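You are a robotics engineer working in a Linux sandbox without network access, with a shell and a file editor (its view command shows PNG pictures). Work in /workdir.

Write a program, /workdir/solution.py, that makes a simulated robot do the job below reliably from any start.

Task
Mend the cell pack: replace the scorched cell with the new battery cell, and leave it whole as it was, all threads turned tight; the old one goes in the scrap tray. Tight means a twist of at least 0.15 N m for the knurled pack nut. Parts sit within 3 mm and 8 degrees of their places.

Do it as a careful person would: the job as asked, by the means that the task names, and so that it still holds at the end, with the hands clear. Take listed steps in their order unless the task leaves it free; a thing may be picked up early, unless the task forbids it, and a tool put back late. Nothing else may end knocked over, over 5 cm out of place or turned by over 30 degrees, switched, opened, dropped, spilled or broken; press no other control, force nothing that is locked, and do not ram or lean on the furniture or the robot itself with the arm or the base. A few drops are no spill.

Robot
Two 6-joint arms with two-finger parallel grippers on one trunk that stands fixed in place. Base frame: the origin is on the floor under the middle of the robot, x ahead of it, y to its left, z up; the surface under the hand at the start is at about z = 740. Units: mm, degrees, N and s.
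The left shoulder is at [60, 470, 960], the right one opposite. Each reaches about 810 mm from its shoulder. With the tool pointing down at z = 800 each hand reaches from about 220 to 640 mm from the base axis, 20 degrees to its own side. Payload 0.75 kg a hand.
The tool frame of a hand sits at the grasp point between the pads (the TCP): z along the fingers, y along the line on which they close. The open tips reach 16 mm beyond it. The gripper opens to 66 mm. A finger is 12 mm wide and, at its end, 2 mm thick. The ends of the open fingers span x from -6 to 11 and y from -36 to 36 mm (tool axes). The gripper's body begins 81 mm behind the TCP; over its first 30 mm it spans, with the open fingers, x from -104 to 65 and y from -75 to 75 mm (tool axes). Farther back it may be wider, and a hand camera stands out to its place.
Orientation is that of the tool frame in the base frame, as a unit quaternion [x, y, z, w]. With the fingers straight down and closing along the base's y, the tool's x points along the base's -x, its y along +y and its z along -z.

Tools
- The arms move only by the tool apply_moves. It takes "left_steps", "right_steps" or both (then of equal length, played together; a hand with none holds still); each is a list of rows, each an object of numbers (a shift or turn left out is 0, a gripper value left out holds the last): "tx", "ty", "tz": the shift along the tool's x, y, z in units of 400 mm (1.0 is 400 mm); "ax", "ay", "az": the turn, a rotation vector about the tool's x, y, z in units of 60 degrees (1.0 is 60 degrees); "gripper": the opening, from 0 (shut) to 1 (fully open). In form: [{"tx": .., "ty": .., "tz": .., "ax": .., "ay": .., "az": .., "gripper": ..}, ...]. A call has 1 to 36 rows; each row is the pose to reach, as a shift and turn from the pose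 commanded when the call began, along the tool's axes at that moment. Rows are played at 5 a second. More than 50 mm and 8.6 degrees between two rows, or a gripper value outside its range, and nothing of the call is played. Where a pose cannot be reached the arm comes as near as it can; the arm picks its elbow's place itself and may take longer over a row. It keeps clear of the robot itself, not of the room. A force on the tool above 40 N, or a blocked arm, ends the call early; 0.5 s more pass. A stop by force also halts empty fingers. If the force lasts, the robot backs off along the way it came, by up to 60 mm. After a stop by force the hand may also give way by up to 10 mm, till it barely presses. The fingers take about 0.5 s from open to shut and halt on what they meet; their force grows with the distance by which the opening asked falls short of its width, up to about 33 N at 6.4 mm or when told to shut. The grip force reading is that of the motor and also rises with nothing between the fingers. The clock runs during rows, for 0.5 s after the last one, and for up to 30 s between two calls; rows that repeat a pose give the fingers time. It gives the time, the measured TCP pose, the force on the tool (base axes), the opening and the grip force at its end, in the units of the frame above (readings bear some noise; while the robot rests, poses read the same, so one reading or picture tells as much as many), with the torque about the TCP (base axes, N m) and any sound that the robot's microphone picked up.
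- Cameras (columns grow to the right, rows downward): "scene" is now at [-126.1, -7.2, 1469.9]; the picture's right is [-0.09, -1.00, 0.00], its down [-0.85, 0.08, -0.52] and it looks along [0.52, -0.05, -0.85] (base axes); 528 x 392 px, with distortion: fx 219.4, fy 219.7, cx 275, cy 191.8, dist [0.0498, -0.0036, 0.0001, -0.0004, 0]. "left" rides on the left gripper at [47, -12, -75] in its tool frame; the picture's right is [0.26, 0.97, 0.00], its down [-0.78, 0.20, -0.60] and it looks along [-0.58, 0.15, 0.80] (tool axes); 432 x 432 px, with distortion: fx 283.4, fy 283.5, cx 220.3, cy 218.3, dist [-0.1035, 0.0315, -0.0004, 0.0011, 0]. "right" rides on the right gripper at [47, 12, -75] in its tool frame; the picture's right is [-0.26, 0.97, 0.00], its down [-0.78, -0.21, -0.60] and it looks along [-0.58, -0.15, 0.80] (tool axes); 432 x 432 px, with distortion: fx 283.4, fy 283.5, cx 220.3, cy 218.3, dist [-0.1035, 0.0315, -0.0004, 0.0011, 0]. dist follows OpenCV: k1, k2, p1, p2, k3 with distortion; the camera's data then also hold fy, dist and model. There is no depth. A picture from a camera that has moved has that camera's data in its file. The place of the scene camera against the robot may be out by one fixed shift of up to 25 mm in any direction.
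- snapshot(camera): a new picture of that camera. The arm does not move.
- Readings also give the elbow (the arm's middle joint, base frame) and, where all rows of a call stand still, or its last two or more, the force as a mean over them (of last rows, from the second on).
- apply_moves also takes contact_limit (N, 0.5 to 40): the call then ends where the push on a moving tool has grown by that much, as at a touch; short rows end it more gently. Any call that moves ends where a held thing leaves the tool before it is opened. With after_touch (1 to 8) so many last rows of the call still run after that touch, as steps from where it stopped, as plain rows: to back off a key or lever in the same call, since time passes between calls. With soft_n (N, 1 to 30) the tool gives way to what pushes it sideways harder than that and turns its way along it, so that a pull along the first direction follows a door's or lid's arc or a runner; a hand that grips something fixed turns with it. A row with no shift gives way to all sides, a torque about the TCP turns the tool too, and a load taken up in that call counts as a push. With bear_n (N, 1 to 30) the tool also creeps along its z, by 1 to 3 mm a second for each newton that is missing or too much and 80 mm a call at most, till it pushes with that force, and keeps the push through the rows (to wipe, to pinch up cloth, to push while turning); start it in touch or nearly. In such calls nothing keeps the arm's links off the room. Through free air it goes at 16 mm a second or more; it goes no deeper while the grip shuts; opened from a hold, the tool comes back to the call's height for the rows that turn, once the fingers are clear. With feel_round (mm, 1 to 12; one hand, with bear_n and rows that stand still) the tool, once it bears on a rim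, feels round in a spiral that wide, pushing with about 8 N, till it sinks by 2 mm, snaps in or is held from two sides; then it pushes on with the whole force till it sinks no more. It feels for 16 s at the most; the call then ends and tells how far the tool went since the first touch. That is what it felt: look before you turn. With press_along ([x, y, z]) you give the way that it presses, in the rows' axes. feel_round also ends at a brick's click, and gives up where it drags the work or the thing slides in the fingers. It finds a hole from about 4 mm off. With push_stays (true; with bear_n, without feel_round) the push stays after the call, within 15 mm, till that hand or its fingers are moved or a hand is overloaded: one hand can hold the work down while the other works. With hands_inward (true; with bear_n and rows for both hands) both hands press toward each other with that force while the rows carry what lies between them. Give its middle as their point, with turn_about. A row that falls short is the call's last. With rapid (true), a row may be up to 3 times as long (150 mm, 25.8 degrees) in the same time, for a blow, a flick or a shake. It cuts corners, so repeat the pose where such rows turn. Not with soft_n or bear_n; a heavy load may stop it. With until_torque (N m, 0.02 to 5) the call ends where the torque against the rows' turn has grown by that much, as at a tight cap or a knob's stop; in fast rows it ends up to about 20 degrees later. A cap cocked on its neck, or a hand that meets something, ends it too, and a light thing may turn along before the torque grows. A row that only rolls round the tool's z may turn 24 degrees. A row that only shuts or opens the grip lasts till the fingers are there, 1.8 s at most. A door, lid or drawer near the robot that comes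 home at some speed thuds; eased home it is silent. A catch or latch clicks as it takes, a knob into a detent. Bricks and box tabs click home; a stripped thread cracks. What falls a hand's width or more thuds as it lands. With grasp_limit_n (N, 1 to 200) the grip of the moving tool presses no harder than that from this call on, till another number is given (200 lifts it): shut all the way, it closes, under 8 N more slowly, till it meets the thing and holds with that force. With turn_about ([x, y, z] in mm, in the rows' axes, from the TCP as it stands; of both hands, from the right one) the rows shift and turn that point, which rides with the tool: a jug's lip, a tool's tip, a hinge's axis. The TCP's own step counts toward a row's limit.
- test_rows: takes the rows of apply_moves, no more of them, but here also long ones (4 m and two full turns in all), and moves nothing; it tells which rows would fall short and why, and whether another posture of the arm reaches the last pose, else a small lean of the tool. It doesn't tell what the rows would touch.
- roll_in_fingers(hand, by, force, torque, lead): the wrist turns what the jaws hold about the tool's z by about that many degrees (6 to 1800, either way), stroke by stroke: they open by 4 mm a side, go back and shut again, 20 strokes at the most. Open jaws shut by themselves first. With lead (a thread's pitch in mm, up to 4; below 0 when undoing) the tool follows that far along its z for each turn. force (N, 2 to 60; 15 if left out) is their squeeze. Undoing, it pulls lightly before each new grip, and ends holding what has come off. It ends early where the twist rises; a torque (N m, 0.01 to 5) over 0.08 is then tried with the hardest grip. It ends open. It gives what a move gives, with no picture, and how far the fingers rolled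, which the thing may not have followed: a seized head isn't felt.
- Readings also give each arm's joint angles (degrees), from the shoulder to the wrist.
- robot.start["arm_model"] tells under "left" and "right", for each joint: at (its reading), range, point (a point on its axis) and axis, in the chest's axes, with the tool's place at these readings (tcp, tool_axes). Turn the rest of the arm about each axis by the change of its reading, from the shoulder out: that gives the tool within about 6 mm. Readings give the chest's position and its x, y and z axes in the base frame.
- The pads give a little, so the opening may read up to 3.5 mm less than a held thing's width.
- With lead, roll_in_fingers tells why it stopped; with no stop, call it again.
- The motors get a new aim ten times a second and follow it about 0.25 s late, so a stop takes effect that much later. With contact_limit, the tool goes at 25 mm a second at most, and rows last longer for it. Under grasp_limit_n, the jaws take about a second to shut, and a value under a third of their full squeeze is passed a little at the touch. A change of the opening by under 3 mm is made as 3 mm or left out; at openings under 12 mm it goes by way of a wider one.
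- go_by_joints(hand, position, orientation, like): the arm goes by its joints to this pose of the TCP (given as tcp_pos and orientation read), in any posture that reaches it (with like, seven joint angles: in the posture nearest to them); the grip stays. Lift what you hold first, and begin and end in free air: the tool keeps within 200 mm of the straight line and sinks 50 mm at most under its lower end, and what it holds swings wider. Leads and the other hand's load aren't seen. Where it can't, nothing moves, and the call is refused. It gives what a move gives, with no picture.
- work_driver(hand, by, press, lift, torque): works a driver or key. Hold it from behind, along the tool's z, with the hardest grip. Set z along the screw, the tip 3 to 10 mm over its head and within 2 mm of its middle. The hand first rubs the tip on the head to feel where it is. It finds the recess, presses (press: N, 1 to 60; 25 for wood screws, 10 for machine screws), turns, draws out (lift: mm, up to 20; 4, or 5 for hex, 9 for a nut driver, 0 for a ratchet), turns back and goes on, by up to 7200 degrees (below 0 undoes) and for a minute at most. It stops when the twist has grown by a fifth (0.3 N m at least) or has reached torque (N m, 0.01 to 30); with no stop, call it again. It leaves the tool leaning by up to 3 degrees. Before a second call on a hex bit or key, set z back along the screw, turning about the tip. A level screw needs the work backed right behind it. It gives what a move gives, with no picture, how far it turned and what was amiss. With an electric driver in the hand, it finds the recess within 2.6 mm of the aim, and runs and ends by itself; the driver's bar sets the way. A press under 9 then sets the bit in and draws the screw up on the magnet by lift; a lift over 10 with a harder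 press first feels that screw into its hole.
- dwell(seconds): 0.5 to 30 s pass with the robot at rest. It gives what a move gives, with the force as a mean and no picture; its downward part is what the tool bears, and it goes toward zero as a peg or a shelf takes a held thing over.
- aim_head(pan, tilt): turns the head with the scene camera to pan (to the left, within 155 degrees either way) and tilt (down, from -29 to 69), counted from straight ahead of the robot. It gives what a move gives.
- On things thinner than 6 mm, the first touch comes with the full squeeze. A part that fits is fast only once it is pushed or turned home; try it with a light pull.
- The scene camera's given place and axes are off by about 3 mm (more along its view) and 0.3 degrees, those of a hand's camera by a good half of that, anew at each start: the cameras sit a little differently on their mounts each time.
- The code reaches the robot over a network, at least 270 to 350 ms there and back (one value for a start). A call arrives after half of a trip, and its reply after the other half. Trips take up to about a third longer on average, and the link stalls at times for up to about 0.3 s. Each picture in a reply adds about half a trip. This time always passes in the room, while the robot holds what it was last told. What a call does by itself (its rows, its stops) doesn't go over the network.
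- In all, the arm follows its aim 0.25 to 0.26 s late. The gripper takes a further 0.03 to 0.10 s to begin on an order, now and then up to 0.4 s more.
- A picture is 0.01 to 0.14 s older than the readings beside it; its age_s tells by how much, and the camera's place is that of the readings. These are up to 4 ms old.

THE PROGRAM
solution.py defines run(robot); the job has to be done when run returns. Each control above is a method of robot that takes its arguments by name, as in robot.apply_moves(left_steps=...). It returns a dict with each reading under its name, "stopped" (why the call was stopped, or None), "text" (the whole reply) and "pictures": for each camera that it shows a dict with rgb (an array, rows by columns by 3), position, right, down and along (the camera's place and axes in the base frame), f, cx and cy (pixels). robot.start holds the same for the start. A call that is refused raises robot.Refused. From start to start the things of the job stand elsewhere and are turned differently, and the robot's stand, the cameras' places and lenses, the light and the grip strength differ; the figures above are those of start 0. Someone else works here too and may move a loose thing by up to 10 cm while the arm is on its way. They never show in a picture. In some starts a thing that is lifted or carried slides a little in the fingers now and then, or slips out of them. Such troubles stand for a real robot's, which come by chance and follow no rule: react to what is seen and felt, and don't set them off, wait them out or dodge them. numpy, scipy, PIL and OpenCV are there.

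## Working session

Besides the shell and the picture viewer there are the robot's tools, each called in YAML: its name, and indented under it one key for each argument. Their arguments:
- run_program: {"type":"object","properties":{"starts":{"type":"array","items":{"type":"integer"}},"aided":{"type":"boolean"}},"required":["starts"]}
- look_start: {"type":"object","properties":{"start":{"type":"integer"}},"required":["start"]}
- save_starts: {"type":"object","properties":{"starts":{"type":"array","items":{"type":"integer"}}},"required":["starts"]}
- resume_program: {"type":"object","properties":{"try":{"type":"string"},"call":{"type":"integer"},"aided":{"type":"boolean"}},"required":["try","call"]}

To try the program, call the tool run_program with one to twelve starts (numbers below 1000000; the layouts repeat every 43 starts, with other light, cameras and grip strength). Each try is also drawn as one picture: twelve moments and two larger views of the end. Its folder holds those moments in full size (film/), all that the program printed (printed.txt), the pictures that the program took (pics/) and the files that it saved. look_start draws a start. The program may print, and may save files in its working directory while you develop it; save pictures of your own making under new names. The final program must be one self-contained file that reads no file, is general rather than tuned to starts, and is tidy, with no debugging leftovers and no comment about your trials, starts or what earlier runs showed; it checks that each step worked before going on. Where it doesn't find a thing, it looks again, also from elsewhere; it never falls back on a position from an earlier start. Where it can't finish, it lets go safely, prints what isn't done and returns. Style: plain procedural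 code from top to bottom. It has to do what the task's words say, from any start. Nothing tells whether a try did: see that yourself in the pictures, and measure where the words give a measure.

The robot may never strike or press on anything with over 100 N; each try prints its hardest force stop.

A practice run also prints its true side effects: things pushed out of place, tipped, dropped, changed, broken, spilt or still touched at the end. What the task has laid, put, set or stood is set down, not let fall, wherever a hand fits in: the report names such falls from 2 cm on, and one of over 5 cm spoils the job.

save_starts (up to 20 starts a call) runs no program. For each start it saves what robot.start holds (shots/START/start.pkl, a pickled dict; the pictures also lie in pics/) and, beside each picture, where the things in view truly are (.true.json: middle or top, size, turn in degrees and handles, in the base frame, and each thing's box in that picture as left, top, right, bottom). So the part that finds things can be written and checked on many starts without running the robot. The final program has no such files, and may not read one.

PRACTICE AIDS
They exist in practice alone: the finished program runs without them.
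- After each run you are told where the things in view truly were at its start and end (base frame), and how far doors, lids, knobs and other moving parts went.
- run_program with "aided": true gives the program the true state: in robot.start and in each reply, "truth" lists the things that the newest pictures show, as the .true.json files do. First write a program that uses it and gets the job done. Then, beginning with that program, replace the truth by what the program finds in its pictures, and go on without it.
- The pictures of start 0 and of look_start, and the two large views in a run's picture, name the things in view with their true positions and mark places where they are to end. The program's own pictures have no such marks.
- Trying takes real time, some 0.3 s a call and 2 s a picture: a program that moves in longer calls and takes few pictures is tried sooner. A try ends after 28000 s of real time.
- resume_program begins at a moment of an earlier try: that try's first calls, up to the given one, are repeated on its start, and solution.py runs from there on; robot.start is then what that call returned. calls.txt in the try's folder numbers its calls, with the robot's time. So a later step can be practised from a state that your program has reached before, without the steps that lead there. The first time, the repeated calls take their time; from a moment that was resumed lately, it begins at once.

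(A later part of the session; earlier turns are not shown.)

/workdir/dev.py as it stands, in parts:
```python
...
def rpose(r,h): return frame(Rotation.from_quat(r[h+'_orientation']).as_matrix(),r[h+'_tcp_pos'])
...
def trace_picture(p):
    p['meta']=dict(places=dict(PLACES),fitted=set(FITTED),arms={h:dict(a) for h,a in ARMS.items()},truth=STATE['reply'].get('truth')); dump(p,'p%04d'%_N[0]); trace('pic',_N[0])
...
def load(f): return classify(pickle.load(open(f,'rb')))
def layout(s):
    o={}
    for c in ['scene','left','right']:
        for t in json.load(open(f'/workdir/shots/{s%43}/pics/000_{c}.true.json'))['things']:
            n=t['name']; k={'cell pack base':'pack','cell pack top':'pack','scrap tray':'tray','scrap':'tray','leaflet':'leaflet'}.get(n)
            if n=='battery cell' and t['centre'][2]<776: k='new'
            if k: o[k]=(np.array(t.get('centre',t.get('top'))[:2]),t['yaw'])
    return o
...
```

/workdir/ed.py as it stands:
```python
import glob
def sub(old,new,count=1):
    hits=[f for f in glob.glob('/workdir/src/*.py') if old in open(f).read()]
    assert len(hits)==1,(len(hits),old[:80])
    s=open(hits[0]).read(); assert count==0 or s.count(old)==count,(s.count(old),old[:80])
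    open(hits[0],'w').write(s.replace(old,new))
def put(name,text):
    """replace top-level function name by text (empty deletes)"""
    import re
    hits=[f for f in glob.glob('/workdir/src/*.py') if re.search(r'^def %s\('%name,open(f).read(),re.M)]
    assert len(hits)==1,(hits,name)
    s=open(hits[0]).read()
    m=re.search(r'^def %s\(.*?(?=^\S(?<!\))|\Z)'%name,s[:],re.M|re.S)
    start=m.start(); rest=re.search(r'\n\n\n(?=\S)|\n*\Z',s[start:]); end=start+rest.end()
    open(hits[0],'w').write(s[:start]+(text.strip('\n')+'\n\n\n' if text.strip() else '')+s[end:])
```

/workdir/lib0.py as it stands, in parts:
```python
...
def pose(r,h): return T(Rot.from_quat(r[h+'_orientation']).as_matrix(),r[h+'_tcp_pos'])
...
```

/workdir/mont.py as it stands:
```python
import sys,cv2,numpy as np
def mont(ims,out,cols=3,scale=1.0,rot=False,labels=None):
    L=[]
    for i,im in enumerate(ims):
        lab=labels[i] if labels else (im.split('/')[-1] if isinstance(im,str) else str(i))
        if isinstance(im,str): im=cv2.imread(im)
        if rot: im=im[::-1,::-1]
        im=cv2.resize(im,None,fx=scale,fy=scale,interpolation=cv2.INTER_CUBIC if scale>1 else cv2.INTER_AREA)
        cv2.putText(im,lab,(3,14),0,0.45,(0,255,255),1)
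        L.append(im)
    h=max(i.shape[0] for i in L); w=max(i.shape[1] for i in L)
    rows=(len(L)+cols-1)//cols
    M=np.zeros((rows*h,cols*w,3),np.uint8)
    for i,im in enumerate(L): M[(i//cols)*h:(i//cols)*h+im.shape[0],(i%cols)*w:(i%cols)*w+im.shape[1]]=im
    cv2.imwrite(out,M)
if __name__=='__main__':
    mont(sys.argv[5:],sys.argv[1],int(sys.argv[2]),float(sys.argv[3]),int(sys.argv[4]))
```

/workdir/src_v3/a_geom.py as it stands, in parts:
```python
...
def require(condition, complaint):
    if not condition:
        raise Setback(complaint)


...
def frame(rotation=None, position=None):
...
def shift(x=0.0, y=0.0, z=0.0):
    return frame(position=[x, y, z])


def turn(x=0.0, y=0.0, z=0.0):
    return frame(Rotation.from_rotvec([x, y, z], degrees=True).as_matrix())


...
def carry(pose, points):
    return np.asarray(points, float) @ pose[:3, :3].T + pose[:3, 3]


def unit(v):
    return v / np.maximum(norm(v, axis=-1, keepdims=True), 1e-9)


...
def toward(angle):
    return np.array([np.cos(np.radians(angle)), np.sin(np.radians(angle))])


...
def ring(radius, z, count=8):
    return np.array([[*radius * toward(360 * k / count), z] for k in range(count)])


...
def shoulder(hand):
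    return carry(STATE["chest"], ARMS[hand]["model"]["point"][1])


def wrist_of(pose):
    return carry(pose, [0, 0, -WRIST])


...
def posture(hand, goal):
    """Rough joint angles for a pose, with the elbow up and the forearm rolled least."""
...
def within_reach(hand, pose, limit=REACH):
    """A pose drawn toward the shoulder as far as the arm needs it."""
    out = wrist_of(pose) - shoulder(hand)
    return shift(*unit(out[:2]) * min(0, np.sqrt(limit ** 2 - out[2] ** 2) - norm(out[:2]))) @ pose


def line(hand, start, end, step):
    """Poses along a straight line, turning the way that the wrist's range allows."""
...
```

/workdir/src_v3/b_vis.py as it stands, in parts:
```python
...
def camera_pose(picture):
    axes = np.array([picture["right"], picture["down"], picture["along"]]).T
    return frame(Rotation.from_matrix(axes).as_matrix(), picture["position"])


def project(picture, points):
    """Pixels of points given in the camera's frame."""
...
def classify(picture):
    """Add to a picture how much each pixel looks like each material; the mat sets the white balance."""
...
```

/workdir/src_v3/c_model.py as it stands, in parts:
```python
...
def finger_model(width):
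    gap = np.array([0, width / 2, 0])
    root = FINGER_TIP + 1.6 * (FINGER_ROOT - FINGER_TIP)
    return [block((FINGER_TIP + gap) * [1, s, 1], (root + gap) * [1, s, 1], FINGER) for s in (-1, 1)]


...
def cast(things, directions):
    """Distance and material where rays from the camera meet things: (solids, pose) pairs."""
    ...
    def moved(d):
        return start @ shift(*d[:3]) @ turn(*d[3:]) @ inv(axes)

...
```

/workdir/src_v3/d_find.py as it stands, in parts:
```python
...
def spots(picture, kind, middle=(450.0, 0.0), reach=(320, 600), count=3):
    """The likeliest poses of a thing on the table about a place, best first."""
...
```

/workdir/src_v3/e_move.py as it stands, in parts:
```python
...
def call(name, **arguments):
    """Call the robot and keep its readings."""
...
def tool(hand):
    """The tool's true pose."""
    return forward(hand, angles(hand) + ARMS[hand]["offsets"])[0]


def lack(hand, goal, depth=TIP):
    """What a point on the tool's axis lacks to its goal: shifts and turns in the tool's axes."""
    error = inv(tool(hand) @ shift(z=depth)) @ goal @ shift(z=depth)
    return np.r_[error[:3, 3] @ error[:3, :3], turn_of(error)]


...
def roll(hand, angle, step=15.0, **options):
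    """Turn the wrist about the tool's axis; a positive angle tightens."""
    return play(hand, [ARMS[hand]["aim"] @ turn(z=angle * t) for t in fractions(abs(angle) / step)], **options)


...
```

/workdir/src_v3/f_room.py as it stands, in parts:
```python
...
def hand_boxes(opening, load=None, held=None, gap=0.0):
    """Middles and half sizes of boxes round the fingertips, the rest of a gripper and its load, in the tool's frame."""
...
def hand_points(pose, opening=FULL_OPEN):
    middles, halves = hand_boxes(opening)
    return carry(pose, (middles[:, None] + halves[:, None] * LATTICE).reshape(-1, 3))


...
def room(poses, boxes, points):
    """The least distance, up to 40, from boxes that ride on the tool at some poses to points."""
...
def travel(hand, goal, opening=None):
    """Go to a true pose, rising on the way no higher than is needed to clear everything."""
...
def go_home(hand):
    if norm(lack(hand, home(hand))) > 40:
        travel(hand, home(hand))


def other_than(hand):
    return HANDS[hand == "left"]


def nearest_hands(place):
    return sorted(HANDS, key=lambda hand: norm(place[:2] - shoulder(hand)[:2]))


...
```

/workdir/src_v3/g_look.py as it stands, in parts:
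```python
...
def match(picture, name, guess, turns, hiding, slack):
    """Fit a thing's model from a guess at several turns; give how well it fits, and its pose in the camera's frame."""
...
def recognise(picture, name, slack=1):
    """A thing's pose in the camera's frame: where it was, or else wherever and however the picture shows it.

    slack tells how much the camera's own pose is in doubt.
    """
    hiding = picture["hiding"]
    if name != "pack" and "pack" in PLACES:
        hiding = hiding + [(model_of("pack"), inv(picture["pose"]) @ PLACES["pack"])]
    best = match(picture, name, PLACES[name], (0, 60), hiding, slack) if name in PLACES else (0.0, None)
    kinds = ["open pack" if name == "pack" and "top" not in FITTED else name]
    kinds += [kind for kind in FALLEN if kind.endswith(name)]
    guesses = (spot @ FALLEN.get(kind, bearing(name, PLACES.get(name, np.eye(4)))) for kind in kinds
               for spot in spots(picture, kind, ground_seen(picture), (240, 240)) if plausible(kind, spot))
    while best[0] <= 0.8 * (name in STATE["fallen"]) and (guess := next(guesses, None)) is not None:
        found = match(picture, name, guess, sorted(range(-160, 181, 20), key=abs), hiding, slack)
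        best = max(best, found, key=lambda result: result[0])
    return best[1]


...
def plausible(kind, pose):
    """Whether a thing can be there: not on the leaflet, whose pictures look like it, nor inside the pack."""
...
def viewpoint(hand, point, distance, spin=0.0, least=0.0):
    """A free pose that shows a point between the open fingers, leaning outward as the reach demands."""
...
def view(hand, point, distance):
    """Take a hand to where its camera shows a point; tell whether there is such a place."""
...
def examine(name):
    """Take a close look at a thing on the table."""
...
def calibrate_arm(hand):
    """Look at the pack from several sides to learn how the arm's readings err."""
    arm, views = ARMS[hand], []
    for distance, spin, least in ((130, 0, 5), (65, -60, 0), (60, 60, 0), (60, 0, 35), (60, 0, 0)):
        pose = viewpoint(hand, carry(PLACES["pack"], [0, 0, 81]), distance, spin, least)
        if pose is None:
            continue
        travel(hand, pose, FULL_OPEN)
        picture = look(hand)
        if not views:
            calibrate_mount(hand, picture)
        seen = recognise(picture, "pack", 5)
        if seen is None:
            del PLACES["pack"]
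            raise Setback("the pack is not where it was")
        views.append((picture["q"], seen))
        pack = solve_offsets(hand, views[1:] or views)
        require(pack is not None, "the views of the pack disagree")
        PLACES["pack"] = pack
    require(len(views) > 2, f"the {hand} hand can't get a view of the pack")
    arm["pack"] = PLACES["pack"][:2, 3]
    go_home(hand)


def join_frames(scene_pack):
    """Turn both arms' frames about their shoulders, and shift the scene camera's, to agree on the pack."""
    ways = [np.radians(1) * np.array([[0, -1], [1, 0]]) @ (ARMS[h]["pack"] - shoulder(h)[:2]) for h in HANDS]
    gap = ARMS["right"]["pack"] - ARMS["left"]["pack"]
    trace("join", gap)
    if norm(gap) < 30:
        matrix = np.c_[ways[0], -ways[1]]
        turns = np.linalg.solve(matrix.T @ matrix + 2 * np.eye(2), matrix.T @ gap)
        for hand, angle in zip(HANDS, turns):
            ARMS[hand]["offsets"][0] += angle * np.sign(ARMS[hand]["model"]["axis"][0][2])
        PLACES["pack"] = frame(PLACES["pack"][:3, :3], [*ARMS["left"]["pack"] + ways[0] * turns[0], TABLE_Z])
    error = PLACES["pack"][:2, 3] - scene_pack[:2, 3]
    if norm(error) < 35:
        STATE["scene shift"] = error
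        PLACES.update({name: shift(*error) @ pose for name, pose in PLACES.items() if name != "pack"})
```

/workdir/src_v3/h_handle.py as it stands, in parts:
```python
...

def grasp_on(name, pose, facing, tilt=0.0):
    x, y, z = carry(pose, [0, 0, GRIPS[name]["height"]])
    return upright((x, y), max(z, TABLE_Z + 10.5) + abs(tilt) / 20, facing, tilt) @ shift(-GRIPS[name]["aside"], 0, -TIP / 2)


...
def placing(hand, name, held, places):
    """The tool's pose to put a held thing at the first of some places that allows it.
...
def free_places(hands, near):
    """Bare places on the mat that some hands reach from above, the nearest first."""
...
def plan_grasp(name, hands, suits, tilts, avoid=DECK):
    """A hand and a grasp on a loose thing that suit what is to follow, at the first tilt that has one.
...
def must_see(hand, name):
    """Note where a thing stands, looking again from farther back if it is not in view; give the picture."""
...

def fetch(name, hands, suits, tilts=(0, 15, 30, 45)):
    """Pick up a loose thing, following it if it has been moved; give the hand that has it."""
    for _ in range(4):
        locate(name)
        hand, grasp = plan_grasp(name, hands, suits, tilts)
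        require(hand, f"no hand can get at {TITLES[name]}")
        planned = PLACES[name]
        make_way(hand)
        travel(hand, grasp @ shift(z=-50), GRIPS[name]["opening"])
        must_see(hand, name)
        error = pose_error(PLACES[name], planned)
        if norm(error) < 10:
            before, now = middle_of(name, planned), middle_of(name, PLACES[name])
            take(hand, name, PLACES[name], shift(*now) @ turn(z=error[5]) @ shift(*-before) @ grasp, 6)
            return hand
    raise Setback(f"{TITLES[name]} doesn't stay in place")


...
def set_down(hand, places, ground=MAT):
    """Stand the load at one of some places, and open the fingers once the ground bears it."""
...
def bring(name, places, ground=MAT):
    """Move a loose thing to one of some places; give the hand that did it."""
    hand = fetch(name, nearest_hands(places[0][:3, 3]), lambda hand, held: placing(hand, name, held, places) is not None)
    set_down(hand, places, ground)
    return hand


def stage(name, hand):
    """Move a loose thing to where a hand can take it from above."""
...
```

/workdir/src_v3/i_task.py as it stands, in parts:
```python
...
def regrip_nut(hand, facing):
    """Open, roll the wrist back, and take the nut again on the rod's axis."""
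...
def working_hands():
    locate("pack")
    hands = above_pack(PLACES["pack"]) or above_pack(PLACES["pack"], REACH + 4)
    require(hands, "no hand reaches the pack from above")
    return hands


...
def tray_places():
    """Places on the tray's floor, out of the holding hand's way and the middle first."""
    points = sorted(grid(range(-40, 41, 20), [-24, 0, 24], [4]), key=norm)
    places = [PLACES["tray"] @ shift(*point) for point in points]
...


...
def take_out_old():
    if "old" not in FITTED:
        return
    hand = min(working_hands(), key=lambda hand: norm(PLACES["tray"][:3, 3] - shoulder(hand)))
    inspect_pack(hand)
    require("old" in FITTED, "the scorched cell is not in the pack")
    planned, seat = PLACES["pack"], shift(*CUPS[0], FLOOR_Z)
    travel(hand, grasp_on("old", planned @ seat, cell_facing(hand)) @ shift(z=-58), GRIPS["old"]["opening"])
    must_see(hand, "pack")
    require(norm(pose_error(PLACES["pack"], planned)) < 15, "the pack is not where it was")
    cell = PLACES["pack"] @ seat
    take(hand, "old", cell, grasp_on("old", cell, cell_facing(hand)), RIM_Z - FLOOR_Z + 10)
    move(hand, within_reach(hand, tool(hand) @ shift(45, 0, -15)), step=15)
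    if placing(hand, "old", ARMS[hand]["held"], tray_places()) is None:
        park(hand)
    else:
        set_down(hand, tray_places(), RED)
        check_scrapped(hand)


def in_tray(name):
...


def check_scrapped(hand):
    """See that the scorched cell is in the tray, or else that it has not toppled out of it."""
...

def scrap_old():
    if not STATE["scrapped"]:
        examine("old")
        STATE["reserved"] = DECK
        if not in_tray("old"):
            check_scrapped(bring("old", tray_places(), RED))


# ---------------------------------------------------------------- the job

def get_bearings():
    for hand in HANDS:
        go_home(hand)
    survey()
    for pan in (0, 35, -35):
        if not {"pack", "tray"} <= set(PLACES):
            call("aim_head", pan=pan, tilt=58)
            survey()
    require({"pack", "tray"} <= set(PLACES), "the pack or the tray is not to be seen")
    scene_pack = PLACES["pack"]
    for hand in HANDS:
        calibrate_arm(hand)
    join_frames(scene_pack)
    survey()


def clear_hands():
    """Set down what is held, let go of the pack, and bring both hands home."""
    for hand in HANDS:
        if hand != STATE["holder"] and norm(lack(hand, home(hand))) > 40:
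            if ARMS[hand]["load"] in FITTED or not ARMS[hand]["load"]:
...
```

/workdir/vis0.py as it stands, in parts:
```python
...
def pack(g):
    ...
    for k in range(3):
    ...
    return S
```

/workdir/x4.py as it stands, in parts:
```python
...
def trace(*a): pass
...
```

```bash
cd /workdir; grep -h -E "INSERT|START|#" runs/044_*/o.txt | grep -v "torque grew" | sed 's/  */ /g' | cut -c1-130; grep -h "STEP 7" runs/044_start30/o.txt; grep -B9 -m1 "SETBACK" runs/044_start29/o.txt | cut -c1-110;  grep -B6 -m2 "SETBACK" runs/044_start35/o.txt | cut -c1-110; grep -B3 -E "SIDE" runs/044_start35/o.txt | cut -c1-140; grep -E "PLAN|STEP 6" runs/044_start35/o.txt | head -3
```

```text
510.2 INSERT new (0, 0) -1.14 [ 1.96 0.14 -1.14 -0.19 0.33 0.14]
576.0 INSERT top (0, 0) -0.69 [ 1.29 -0.03 -0.69 -0.1 0.02 0.26]
673.6 START -3.62 [ -0.38 0.16 -4.11 0.2 0. -149.42] 6.9 -0.01
551.4 INSERT new (0, 0) -1.35 [ 1.95 -0.53 -1.34 -0.08 0.47 -0.13]
614.4 INSERT top (0, 0) 0.09 [ 1.91 0.38 0.09 -0.47 1.07 -0.17]
702.4 START -3.09 [ 2.41 1.29 -4.56 1.21 1. -159.83] 7.9 -0.01
531.7 INSERT new (0, 0) 17.17 [-2.03 2.61 17.17 -1.01 -0.58 -0.2 ]
562.4 INSERT new (0, 0) -0.69 [ 0.58 -0.87 -0.7 -0.21 0.13 0.18]
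702.2 INSERT top (0, 0) 26.15 [ 3.09 1.62 26.12 -0.41 1.02 0.11]
733.0 INSERT top (0, 0) -0.43 [ 0.69 0.34 -0.43 0.06 0.46 0.17]
889.1 START -3.22 [ 0.87 -1.23 -4.23 0.16 -0.36 -129.6 ] 8.4 0.03
529.3 INSERT new (0, 0) -0.2 [ 0.96 1.48 -0.16 -0.15 -0.22 -0.04]
595.2 INSERT top (0, 0) -0.2 [ 1.01 -0.13 -0.21 0.4 0.44 0.09]
677.8 START -2.56 [ -1.36 0.6 -3.69 -0.53 0.36 -159.78] 6.7 0.01
460.9 INSERT new (0, 0) -1.69 [ 2.18 -0.96 -1.69 -0.06 0.37 0.46]
525.7 INSERT top (0, 0) -0.36 [ 1.15 -0.34 -0.36 -0.18 0.06 0.26]
596.4 START -2.54 [ 0.13 0.16 -3.26 -0.26 0.19 -129.77] 7.2 0.03
539.5 INSERT new (0, 0) -0.91 [ 0.31 -0.13 -0.91 0.14 0.07 -0.16]
606.1 INSERT top (0, 0) -0.58 [ 0.71 0.38 -0.58 0.11 0.56 -0.14]
691.3 START -2.72 [ -0.34 -0.72 -3.12 -0.31 -0.46 -119.78] 3.7 0.01
599.0 INSERT new (0, 0) -0.42 [ 0.35 1.1 -0.42 -0.35 -0.17 0.09]
664.7 INSERT top (0, 0) 0.19 [ 2.23 0.77 0.17 -0.11 0.76 0.09]
751.5 START -2.56 [ 0.45 0.15 -3.29 -0.23 -0.06 -149.19] 7.6 0.02
449.0 INSERT new (0, 0) -1.14 [ 1.94 0.28 -1.15 -0.06 0.15 0.23]
507.6 INSERT top (0, 0) -0.13 [ 1.05 -0.47 -0.13 0.21 0.32 0.29]
968.3 STEP 7 put the scorched cell in the scrap tray {'leaflet': (603, -48, 740, -101), 'tray': (355, -255, 740, 90), 'pack': (406, 117, 739, -156), 'old': (281, 237, 739, 0)}
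603.8 steer left [-3.   -0.83  4.24  0.05 -0.83  0.01] [2.5, -3.7, -5.0] [ 0.65 -2.69 -0.03]
605.0 steer left [-0.24  0.05 11.29 -0.13 -0.08 -0.1 ] [4.0, -4.2, -4.9] [ 0.68 -2.56 -0.14]
609.4 load top 0.95 257 [ 1.24  0.56 17.9 ] [-0.29  0.25]
609.4 pic 418
609.4 fit pack 0.95 189 [247.72  64.06 740.55] 0.01 True False
611.5 load top 0.92 251 [ 1.24  0.58 17.94] [-0.36  0.26]
611.5 pic 420
611.5 fit pack 1.0 42 [247.99  64.44 740.57] 0.0 True False
611.5 fit pack 0.98 48 [248.03  64.63 740.57] 0.0 True False
611.5 SETBACK the pack has been turned
529.0 fit pack 0.89 193 [359.36  85.74 739.5 ] 0.69 True False
529.0 fit pack 0.87 193 [359.35  85.69 739.51] 0.69 True False
529.0 fit pack 0.88 192 [359.36  85.74 739.5 ] 0.69 True False
529.0 fit pack 0.5 108 [353.22  78.   740.94] 1.32 True False
529.0 fit pack 0.68 155 [359.42  85.9  739.46] 0.69 True False
529.0 fit pack 0.68 154 [359.42  85.89 739.46] 0.68 True False
529.0 SETBACK the pack is not where it was
--
562.9 fit pack 0.89 198 [359.62  85.57 739.16] 0.69 True False
562.9 fit pack 0.88 198 [359.63  85.56 739.16] 0.69 True False
562.9 fit pack 0.88 197 [359.62  85.56 739.16] 0.7 True False
562.9 fit pack 0.52 116 [353.16  78.25 740.46] 1.5 True False
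562.9 fit pack 0.71 162 [359.67  85.65 739.14] 0.68 True False
562.9 fit pack 0.7 161 [359.67  85.65 739.13] 0.69 True False
562.9 SETBACK the pack is not where it was
60.5 pic 34
60.5 fit pack 0.92 184 [359.18  85.92 739.23] 0.46 True False
60.5 fit pack 0.63 125 [359.3   86.3  739.18] 0.46 True False
60.5 SIDE [-0.4   0.49 -0.77  0.    0.    0.18] [ 58.6  30.8 111.9 -10.5 -22.2   8.4]
53.0 PLAN 0.0 left 66.31 -52.01 107.99 []
518.1 STEP 6 screw the nut tight {'leaflet': (449, 250, 740, -48), 'tray': (519, -127, 740, 136), 'pack': (327, 91, 740, 160), 'nut': (284, 177, 739, 0), 'old': (299, 260, 739, 0)}
518.1 PLAN 2.0 left 430.76 -44.72 105.28 []
```

```bash
cd /workdir; grep -h " join" runs/039*/o.txt runs/04*/o.txt | awk '{$1="";$2="";printf "%s",$0}'; echo; cat > e1.py <<'EOF'
from ed import *
put('join_frames','''
def join_frames(scene_pack):
    """Turn both arms' frames about their shoulders, and shift the scene camera's, to agree on the pack."""
    def pack_seen(hand, angle):
        return shoulder(hand) + carry(turn(z=angle), ARMS[hand]["pack"] - shoulder(hand))

    turns = least_squares(lambda a: np.r_[pack_seen("left", a[0]) - pack_seen("right", a[1]), a], [0, 0]).x
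    trace("join", ARMS["right"]["pack"] - ARMS["left"]["pack"], turns)
    for hand, angle in zip(HANDS, turns):
        ARMS[hand]["offsets"][0] += angle * np.sign(ARMS[hand]["model"]["axis"][0][2])
    PLACES["pack"] = frame((turn(z=turns[1]) @ PLACES["pack"])[:3, :3], pack_seen("right", turns[1]))
    error = PLACES["pack"][:2, 3] - scene_pack[:2, 3]
    STATE["scene shift"] += error
    PLACES.update({name: shift(*error) @ pose for name, pose in PLACES.items() if name != "pack"})
''')
sub('arm["pack"] = PLACES["pack"][:2, 3]','arm["pack"] = PLACES["pack"][:3, 3]')
put('get_bearings','''
def get_bearings():
    """Find the things with the scene camera, and calibrate both arms on the pack."""
    for hand in HANDS:
        go_home(hand)
    PLACES.pop("pack", None)
    survey()
    for pan in (0, 35, -35):
        if not {"pack", "tray"} <= set(PLACES):
            call("aim_head", pan=pan, tilt=58)
            survey()
    require({"pack", "tray"} <= set(PLACES), "the pack or the tray is not to be seen")
    scene_pack = PLACES["pack"]
    for hand in HANDS:
        calibrate_arm(hand)
    stayed = [spot for spot in spots(overview(), "pack") if norm(spot[:2, 3] - scene_pack[:2, 3]) < 6]
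    require(stayed, "the pack was moved during the calibration")
    join_frames(scene_pack)
    survey()
''')
put('survey','''
def overview():
    """The scene camera's picture."""
    picture = STATE["scene"] = classify(call("snapshot", camera="scene")["pictures"]["scene"])
    picture.update(pose=shift(*STATE["scene shift"]) @ camera_pose(picture), hiding=[])
    trace_picture(picture)
    return picture


def survey():
    """Look over the table, and note what is new or has been moved."""
    picture = overview()
    wanted = {"leaflet": "leaflet" not in PLACES, "tray": True, "pack": "top" in FITTED,
              "new": "new" not in FITTED | STATE["fallen"]}
    for name in filter(wanted.get, wanted):
        found = [pose for pose in spots(picture, name) if plausible(name, pose)]
        stayed = name != "tray" and name in PLACES and any(norm(p[:2, 3] - PLACES[name][:2, 3]) < 15 for p in found)
        if found and not stayed:
            PLACES[name] = found[0]
''')
sub('''    best = match(picture, name, PLACES[name], (0, 60), hiding, slack) if name in PLACES else (0.0, None)
    kinds = ["open pack" if name == "pack" and "top" not in FITTED else name]
''','''    kinds, best = ["open pack" if name == "pack" and "top" not in FITTED else name], (0.0, None)
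    if name in PLACES:
        best = match(picture, name, PLACES[name], [0] if "open pack" in kinds else [0, 60], hiding, slack)
''')
put('park','''
def park(hand, near=None):
    """Stand the load on the mat near a place, or near where it is, and see that it stays."""
    name = ARMS[hand]["load"]
    set_down(hand, free_places([hand], tool(hand)[:3, 3] if near is None else near))
    must_see(hand, name)
''')
sub('''tray_places()) is None:
        park(hand)
''','''tray_places()) is None:
        park(hand, shoulder(other_than(hand)))
''')
put('scrap_old','''
def scrap_old():
    if STATE["scrapped"]:
        return
    examine("old")
    if not in_tray("old"):
        STATE["reserved"] = DECK
        hands, places = nearest_hands(PLACES["tray"][:3, 3]), tray_places()
        if not plan_grasp("old", hands, lambda hand, held: placing(hand, "old", held, places) is not None, TILTS)[0]:
            stage("old", hands[0])
        check_scrapped(bring("old", places, RED))
''')
sub('def fetch(name, hands, suits, tilts=(0, 15, 30, 45)):','def fetch(name, hands, suits, tilts=TILTS):')
sub('''def grasp_on(name''','''TILTS = (0, 15, 30, 45)     # how far the hand may lean to take a thing


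def grasp_on(name''')
EOF
python3 e1.py; grep -h "spot pack" runs/044_start3[0-5]/o.txt | awk '$1<70' | cut -c1-50 | head -14; nproc
```

```text
  [ 6.76 -7.46]  [-20.41 -0.31]  [ -6.96 -13.58]  [ 4.21 -0.73]  408 apply_moves ['left hand out of reach, approached as far as the arm can: row 5 (row 5: joint 5 at its end (1 is at the shoulder); short by 20.0 mm and 0.0 degrees)']  [ 6.74 -7.09]  [-5.5 3.42]  [-17.56 6.39]  [-1.88 3.98]  [-17.75 6.45]  [-9.76 13.95]  [-17.3 4.98]  [-2.14 4.44]  [-17.32 5.54]  [4.91 4.4 ]  [-2.12 -1.18]  [-18.04 -2.49]  [ 8.07 -1.22]  [-9.94 8.12]  [-18.46 3.12]  [-6.74 -9.42]  [ 0.11 -0.49]  [-2.64 8.41]  [11.35 1.47]  [32.8 -5.04]
4.6 spot pack 393.85 104.47 0.0 0.85
4.6 spot pack 369.25 109.5 0.0 0.51
56.3 spot pack 408.64 110.29 0.0 0.84
56.3 spot pack 383.88 115.5 0.0 0.5
4.3 spot pack 349.75 -12.38 0.0 0.84
48.9 spot pack 346.75 -10.5 0.0 0.85
4.5 spot pack 355.0 17.25 0.0 0.77
4.5 spot pack 337.0 13.88 0.0 0.55
62.5 spot pack 357.62 20.62 0.0 0.78
62.5 spot pack 338.11 15.64 0.0 0.46
4.6 spot pack 375.62 11.62 0.0 0.86
4.6 spot pack 351.62 11.25 0.0 0.46
4.6 spot pack 394.0 17.25 0.0 0.5
62.2 spot pack 382.0 11.62 0.0 0.86
2
```

```bash
cd /workdir; for d in runs/041_start11 runs/044*; do echo $d $(grep -E "spot (nut|top|old|open|new)" $d/o.txt | awk '$1>70{print $1,$3,$4,$5}' | uniq -w6 | head -3 | tr '\n' ';'); done; cat > mock.py <<'EOF'
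"""kinematic stand-in for the robot: finds dead ends of the planning"""
exec(open('/workdir/dev.py').read())
import traceback
LOG=[]; TRUE={}; W={}; M={}
def trace(*a):
    if a[0] in('SETBACK',): LOG.append(str(a[1]))
    if a[0]=='TAKE': M['takes'].append(a[1][0]+':'+a[2])
def trace_step(k): M['step']=k
def trace_picture(p): pass
def print(*a,_p=print,**k):
    if k.pop('force',0): _p(*a,flush=True)
    elif str(a[0]).startswith('not done'): LOG.append('NOT DONE')
def read_pose(h): return ARMS[h].get('aim',rpose(STATE['reply'],h))
tool=read_pose
def joints(h): return np.array(posture(h,ARMS[h]['aim']))
def reading(h,n): return W[h] if n=='width' else np.zeros(3)
def calibrate_mount(*a): return True
def check(h,pose):
    a=ARMS[h]; b=hand_boxes(W[h],a['load'],a['held'],W[h]*(not a['load']))
    pts={n:carry(p,OUTLINES[n]) for n,p in TRUE.items() if n!=a['load'] and n!=M.get('near')}; pts['deck']=DECK; pts['hand']=hand_points(tool(other_than(h)))
    for n,p in pts.items():
        if n=='pack' and (norm(pose[:2,3]-TRUE['pack'][:2,3])<50 or h==STATE['holder']): continue
        if n in GRIPS and norm(carry(inv(pose),carry(TRUE[n],[0,0,GRIPS[n]['height']]))[:2])<8: continue
        r=room([pose],b,p)
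        if r<M['room'][0]: M['room']=(round(r),n,M['step'],h,[f.name for f in traceback.extract_stack()][-5:-2])
def play(h,aims,opening=None,**o):
    if opening is not None and opening>0: W[h]=min(opening,66)
    for aim in aims:
        if norm(wrist_of(aim)-shoulder(h))>606: LOG.append('reach'); return dict(arrived=False,stopped=None)
        ARMS[h]['aim']=aim; check(h,aim)
    return dict(arrived=True,stopped=None)
def move(h,goal,opening=None,step=30.): return play(h,[within_reach(h,a,REACH+7) for a in line(h,ARMS[h]['aim'],goal,20)],opening)['arrived']
def swing(h,goal): ARMS[h]['aim']=goal
def settle(h,goal,*a,**k): move(h,goal); require(norm(lack(h,goal))<3,'cannot settle')
def approach(h,goal,*a,**k): move(h,goal); return norm(lack(h,goal))
def lower(h,z,*a): move(h,shift(z=z-tool(h)[2,3])@tool(h)); return 0
def back_off(h,d,*a): return play(h,[tool(h)@shift(z=-d-2)])['arrived']
def grip(h,opening):
    a=ARMS[h]
    if opening>0:
        if a['load'] and a['load'] not in FITTED: TRUE[a['load']]=tool(h)@a['held']
        elif a['load']: TRUE.pop(a['load'],None)
        a['load']=None; W[h]=min(opening,66)
    return W[h]
_req=require
def require(c,t):
    if 'missed' not in t: _req(c,t)
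def look(h):
    a=ARMS[h]; return dict(pose=tool(h)@a['mount'],f=283,fy=283,cx=218,cy=218,hiding=[(finger_model(GRIPS[a['load']]['width'] if a['load'] else W[h]),inv(a['mount']))])
def free(n,p):
    o=np.vstack([carry(q,OUTLINES[k]) for k,q in TRUE.items() if k!=n]+([hand_points(tool(STATE['holder']))] if STATE.get('holder') else [])); me=carry(p,OUTLINES[n])
    inside=n!='tray' and 'tray' in TRUE and (abs(carry(inv(TRUE['tray']),p[:3,3])[:2])<[70,55]).all()
    behind='leaflet' in TRUE and n!='leaflet' and carry(inv(TRUE['leaflet']),p[:3,3])[1]>0
    return cKDTree(o[:,:2]).query(me[:,:2])[0].min()>22 and me[:,0].min()>205 and p[0,3]<540 and not inside and not behind
def sight(h,n,picture=None):
    if n in M['movable'] and not ARMS[h]['load'] and RNG.random()<.3 and not (n=='pack' and STATE['holder']==other_than(h)):
        for _ in range(30):
            p=shift(*RNG.uniform(30,100)*toward(RNG.uniform(0,360)))@TRUE[n]
            if free(n,p): TRUE[n]=p; M['movable']=[]; M['takes'].append(f'<{n}@{M["step"]} {p[:2,3].astype(int)}>'); break
    p=look(h); m=carry(inv(p['pose'])@TRUE[n],OUTLINES[n]); u=project(p,m)
    vis=((abs(u-218)<215).all(1)&(cast(p['hiding'],unit(m))[1]==BACK)).mean()
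    if vis>(.15 if n=='pack' else .6): PLACES[n]=TRUE[n]; return True
    return False
def ground_is(p,mat,place,r):
    if p!='scene': return 1
    return ((place+np.vstack([ring(k*r,0,12) for k in(.3,.65,1)]))[:,0]>222).mean()
def strays(): return [TRUE[n][:3,3]+[0,0,15] for n in TRUE if n not in PLACES]
def survey():
    STATE['scene']='scene'
    PLACES.update({n:TRUE[n] for n in TRUE if n in('leaflet','tray') or n=='pack' and 'top' in FITTED or n=='new' and 'new' not in FITTED})
def get_bearings():
    survey()
    for h in HANDS: go_home(h)
    for h in HANDS:
        n=0
        for d,s,l in ((130,0,5),(65,-60,0),(60,60,0),(60,0,35),(60,0,0)):
            v=viewpoint(h,carry(PLACES['pack'],[0,0,81]),d,s,l)
            if v is not None: travel(h,v,66); n+=1
        require(n>2,'views'); go_home(h)
def inspect_pack(h):
    require(view(h,carry(PLACES['pack'],[0,0,TOP_Z]),75),'no view of pack'); must_see(h,'pack')
def top_gap(h): return 0
def fit(p,s,pose,*a): return pose,1,100
def nut_lifts(h): return M['step']==1 and back_off(h,5)
THREAD=2.1
def screw_down(h,a,b): regrip_nut(h,b); roll(h,b-a); return .3
STEPS[0]=(get_bearings,STEPS[0][1])
class R:
    class Refused(Exception): pass
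def one(s):
    global RNG; RNG=np.random.default_rng(s); LOG.clear(); TRUE.clear(); W.update(left=66,right=66); M.clear(); STATE.clear()
    M.update(takes=[],room=(40,),movable=[] if s<1000 else [['new'],['nut'],['top'],['old'],['pack']][s//40%5])
    r=R(); r.start=pickle.load(open(f'/workdir/shots/{s%40}/start.pkl','rb')); L=layout(s%40)
    for k in ('leaflet','tray','pack','new'):
        if k not in L: continue
        c,y=L[k]
        if k=='leaflet': c=c-100*toward(y+90)
        TRUE[k]=shift(*c,740)@turn(z=y-90*(k=='pack'))
    if s>=40:
        for k in ('tray','pack','new'):
            for _ in range(30):
                p=shift(*RNG.normal(0,20,2))@TRUE[k]@turn(z=RNG.normal(0,20))
                if free(k,p) and (k!='pack' or p[0,3]<445): TRUE[k]=p; break
    TRUE['new']=shift(*TRUE['new'][:3,3]); p0=TRUE['pack']
    try: run(r)
    except Exception: LOG.append('CRASH '+traceback.format_exc()[-300:])
    return s,p0[:2,3].astype(int).tolist(),' '.join(M['takes']),M['room'],sorted(set(LOG))
if __name__=='__main__':
    from multiprocessing import Pool
    S=eval(sys.argv[1]); n=0; k=0
    for r in Pool(2).imap(one,S):
        n+='NOT DONE' in r[4]; k+=r[2].count(':')
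        if len(S)<6 or 'NOT DONE' in r[4] or r[3][0]<1 or any('is not where' not in x for x in r[4]): print(*r[:3],r[3] if r[3][0]<1 or len(S)<6 else '',r[4],force=1)
    print('failed',n,'of',len(S),'takes',k/len(S),force=1)
EOF
time python3 mock.py "range(40)" | cut -c1-260
```

```text
runs/041_start11 483.8 new 260.25 -78.75;
runs/044_start26
runs/044_start27
runs/044_start29
runs/044_start30 424.8 open pack 414.78;
runs/044_start32
runs/044_start33
runs/044_start34
runs/044_start35 408.9 new 342.89 186.79;
8 [381, 106] l:pack l:top l:old l:new l:new l:top l:nut r:old (-4, 'deck', 4, 'left', ['set_down', 'travel', 'move']) []
18 [287, 95] l:top l:old (-10, 'tray', 1, 'right', ['persist', 'take_off_nut', 'hold_pack']) ['NOT DONE', 'no hand can get at the new cell']
38 [397, 43] l:top l:old l:new l:top l:nut r:old (-2, 'tray', 6, 'right', ['clear_hands', 'release_pack', 'back_off']) []
failed 1 of 40 takes 6.175
real	0m23.087s
user	0m43.994s
sys	0m0.509s
```

```bash
cd /workdir; time python3 mock.py "range(40,280)" | cut -c1-230; python3 - <<'EOF'
__name__='m'
exec(open('/workdir/mock.py').read())
one(18); print({n:p[:2,3] for n,p in PLACES.items()},working_hands(),[p[:2,3] for p in free_places(HANDS,PLACES['new'][:3,3])],force=1)
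EOF
```

```text
45 [319, 265] l:pack l:top l:old l:new l:top l:nut l:old (-7, 'tray', 1, 'right', ['persist', 'take_off_nut', 'hold_pack']) []
48 [409, 109] l:top l:old l:new l:top l:nut l:old (-11, 'tray', 1, 'right', ['persist', 'take_off_nut', 'hold_pack']) []
53 [390, -68] r:top r:old l:new r:new r:top r:nut (0, 'new', 1, 'left', ['take_off_nut', 'release_pack', 'back_off']) []
62 [429, 48] l:pack l:new l:top l:old l:new l:top l:nut r:old (-11, 'tray', 6, 'right', ['clear_hands', 'release_pack', 'back_off']) []
80 [238, 107] l:top l:old l:new l:top l:nut l:old (-6, 'deck', 4, 'left', ['aim_at_pack', 'travel', 'move']) []
98 [280, 106] l:pack l:top l:old (-9, 'tray', 1, 'right', ['take_off_nut', 'release_pack', 'back_off']) ['NOT DONE', 'no hand can get at the new cell']
99 [416, 27] l:top l:old l:new l:top l:nut r:old (-9, 'tray', 1, 'right', ['take_off_nut', 'release_pack', 'back_off']) []
107 [412, -11] r:pack r:top r:old l:new r:new r:top r:nut (-3, 'new', 1, 'left', ['persist', 'take_off_nut', 'hold_pack']) []
118 [357, 50] l:top l:old l:new l:top l:nut l:old (-6, 'tray', 1, 'right', ['take_off_nut', 'release_pack', 'back_off']) []
121 [310, 21] l:top r:old l:new l:top r:nut (-1, 'new', 1, 'left', ['persist', 'take_off_nut', 'hold_pack']) []
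123 [330, 75] l:pack l:top l:old l:new l:top l:nut l:old (0, 'deck', 1, 'right', ['take_off_nut', 'release_pack', 'move']) []
125 [323, 242] l:pack l:top l:old l:new l:top l:nut (-10, 'tray', 1, 'right', ['persist', 'take_off_nut', 'hold_pack']) []
142 [429, 60] l:top l:old l:new l:top l:nut r:old (-5, 'tray', 1, 'right', ['take_off_nut', 'release_pack', 'back_off']) []
165 [293, 276] l:pack l:top l:old l:new l:top l:nut l:old (-11, 'tray', 6, 'right', ['persist', 'put_on_nut', 'hold_pack']) []
178 [285, 103] l:top l:old r:new l:new l:top l:nut l:old (-3, 'tray', 6, 'right', ['clear_hands', 'release_pack', 'back_off']) []
194 [398, 35] r:new l:top l:old l:new l:top l:nut r:old (0, 'pack', 1, 'right', ['set_down', 'travel', 'move']) []
208 [396, 93] l:top l:old l:new l:top l:nut r:old (-3, 'tray', 6, 'right', ['clear_hands', 'release_pack', 'back_off']) []
215 [443, -139] r:top r:old r:new r:top r:nut (-5, 'leaflet', 5, 'right', ['aim_at_pack', 'travel', 'move']) []
218 [288, 99] l:pack l:top l:old (-10, 'tray', 1, 'right', ['take_off_nut', 'release_pack', 'back_off']) ['NOT DONE', 'no hand can get at the new cell']
228 [485, 56] l:pack l:top l:old r:new l:new l:top l:nut r:old (-2, 'new', 1, 'right', ['persist', 'take_off_nut', 'hold_pack']) []
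245 [338, 261] l:pack l:top l:old l:new l:top l:nut l:old (-2, 'tray', 6, 'right', ['persist', 'put_on_nut', 'hold_pack']) []
248 [386, 110] l:pack l:top l:old l:new l:top l:nut l:old (-9, 'tray', 6, 'right', ['clear_hands', 'release_pack', 'back_off']) []
249 [270, 135] l:pack l:top l:old l:new l:top l:nut (-8, 'tray', 6, 'right', ['clear_hands', 'release_pack', 'back_off']) []
251 [241, 1] r:new l:top r:old r:new l:top r:nut (-3, 'deck', 3, 'right', ['persist', 'take_out_old', 'move']) []
258 [272, 85] l:pack l:top l:old r:new l:new l:top l:nut l:old (-1, 'tray', 6, 'right', ['clear_hands', 'release_pack', 'back_off']) []
262 [444, 66] l:top l:old l:new l:top l:nut r:old (-13, 'deck', 6, 'right', ['clear_hands', 'release_pack', 'back_off']) []
278 [383, 40] l:top l:old l:new l:top l:nut l:old (-9, 'tray', 6, 'right', ['clear_hands', 'release_pack', 'back_off']) []
failed 2 of 240 takes 6.129166666666666
{'leaflet': array([508.38,  26.28]), 'tray': array([309., -86.]), 'pack': array([287.,  95.]), 'new': array([ 433., -164.]), 'nut': array([280., 200.]), 'top': array([380., 180.]), 'old': array([440.,  80.])} ['left'] []
real	2m5.257s
user	4m5.011s
sys	0m1.900s
```

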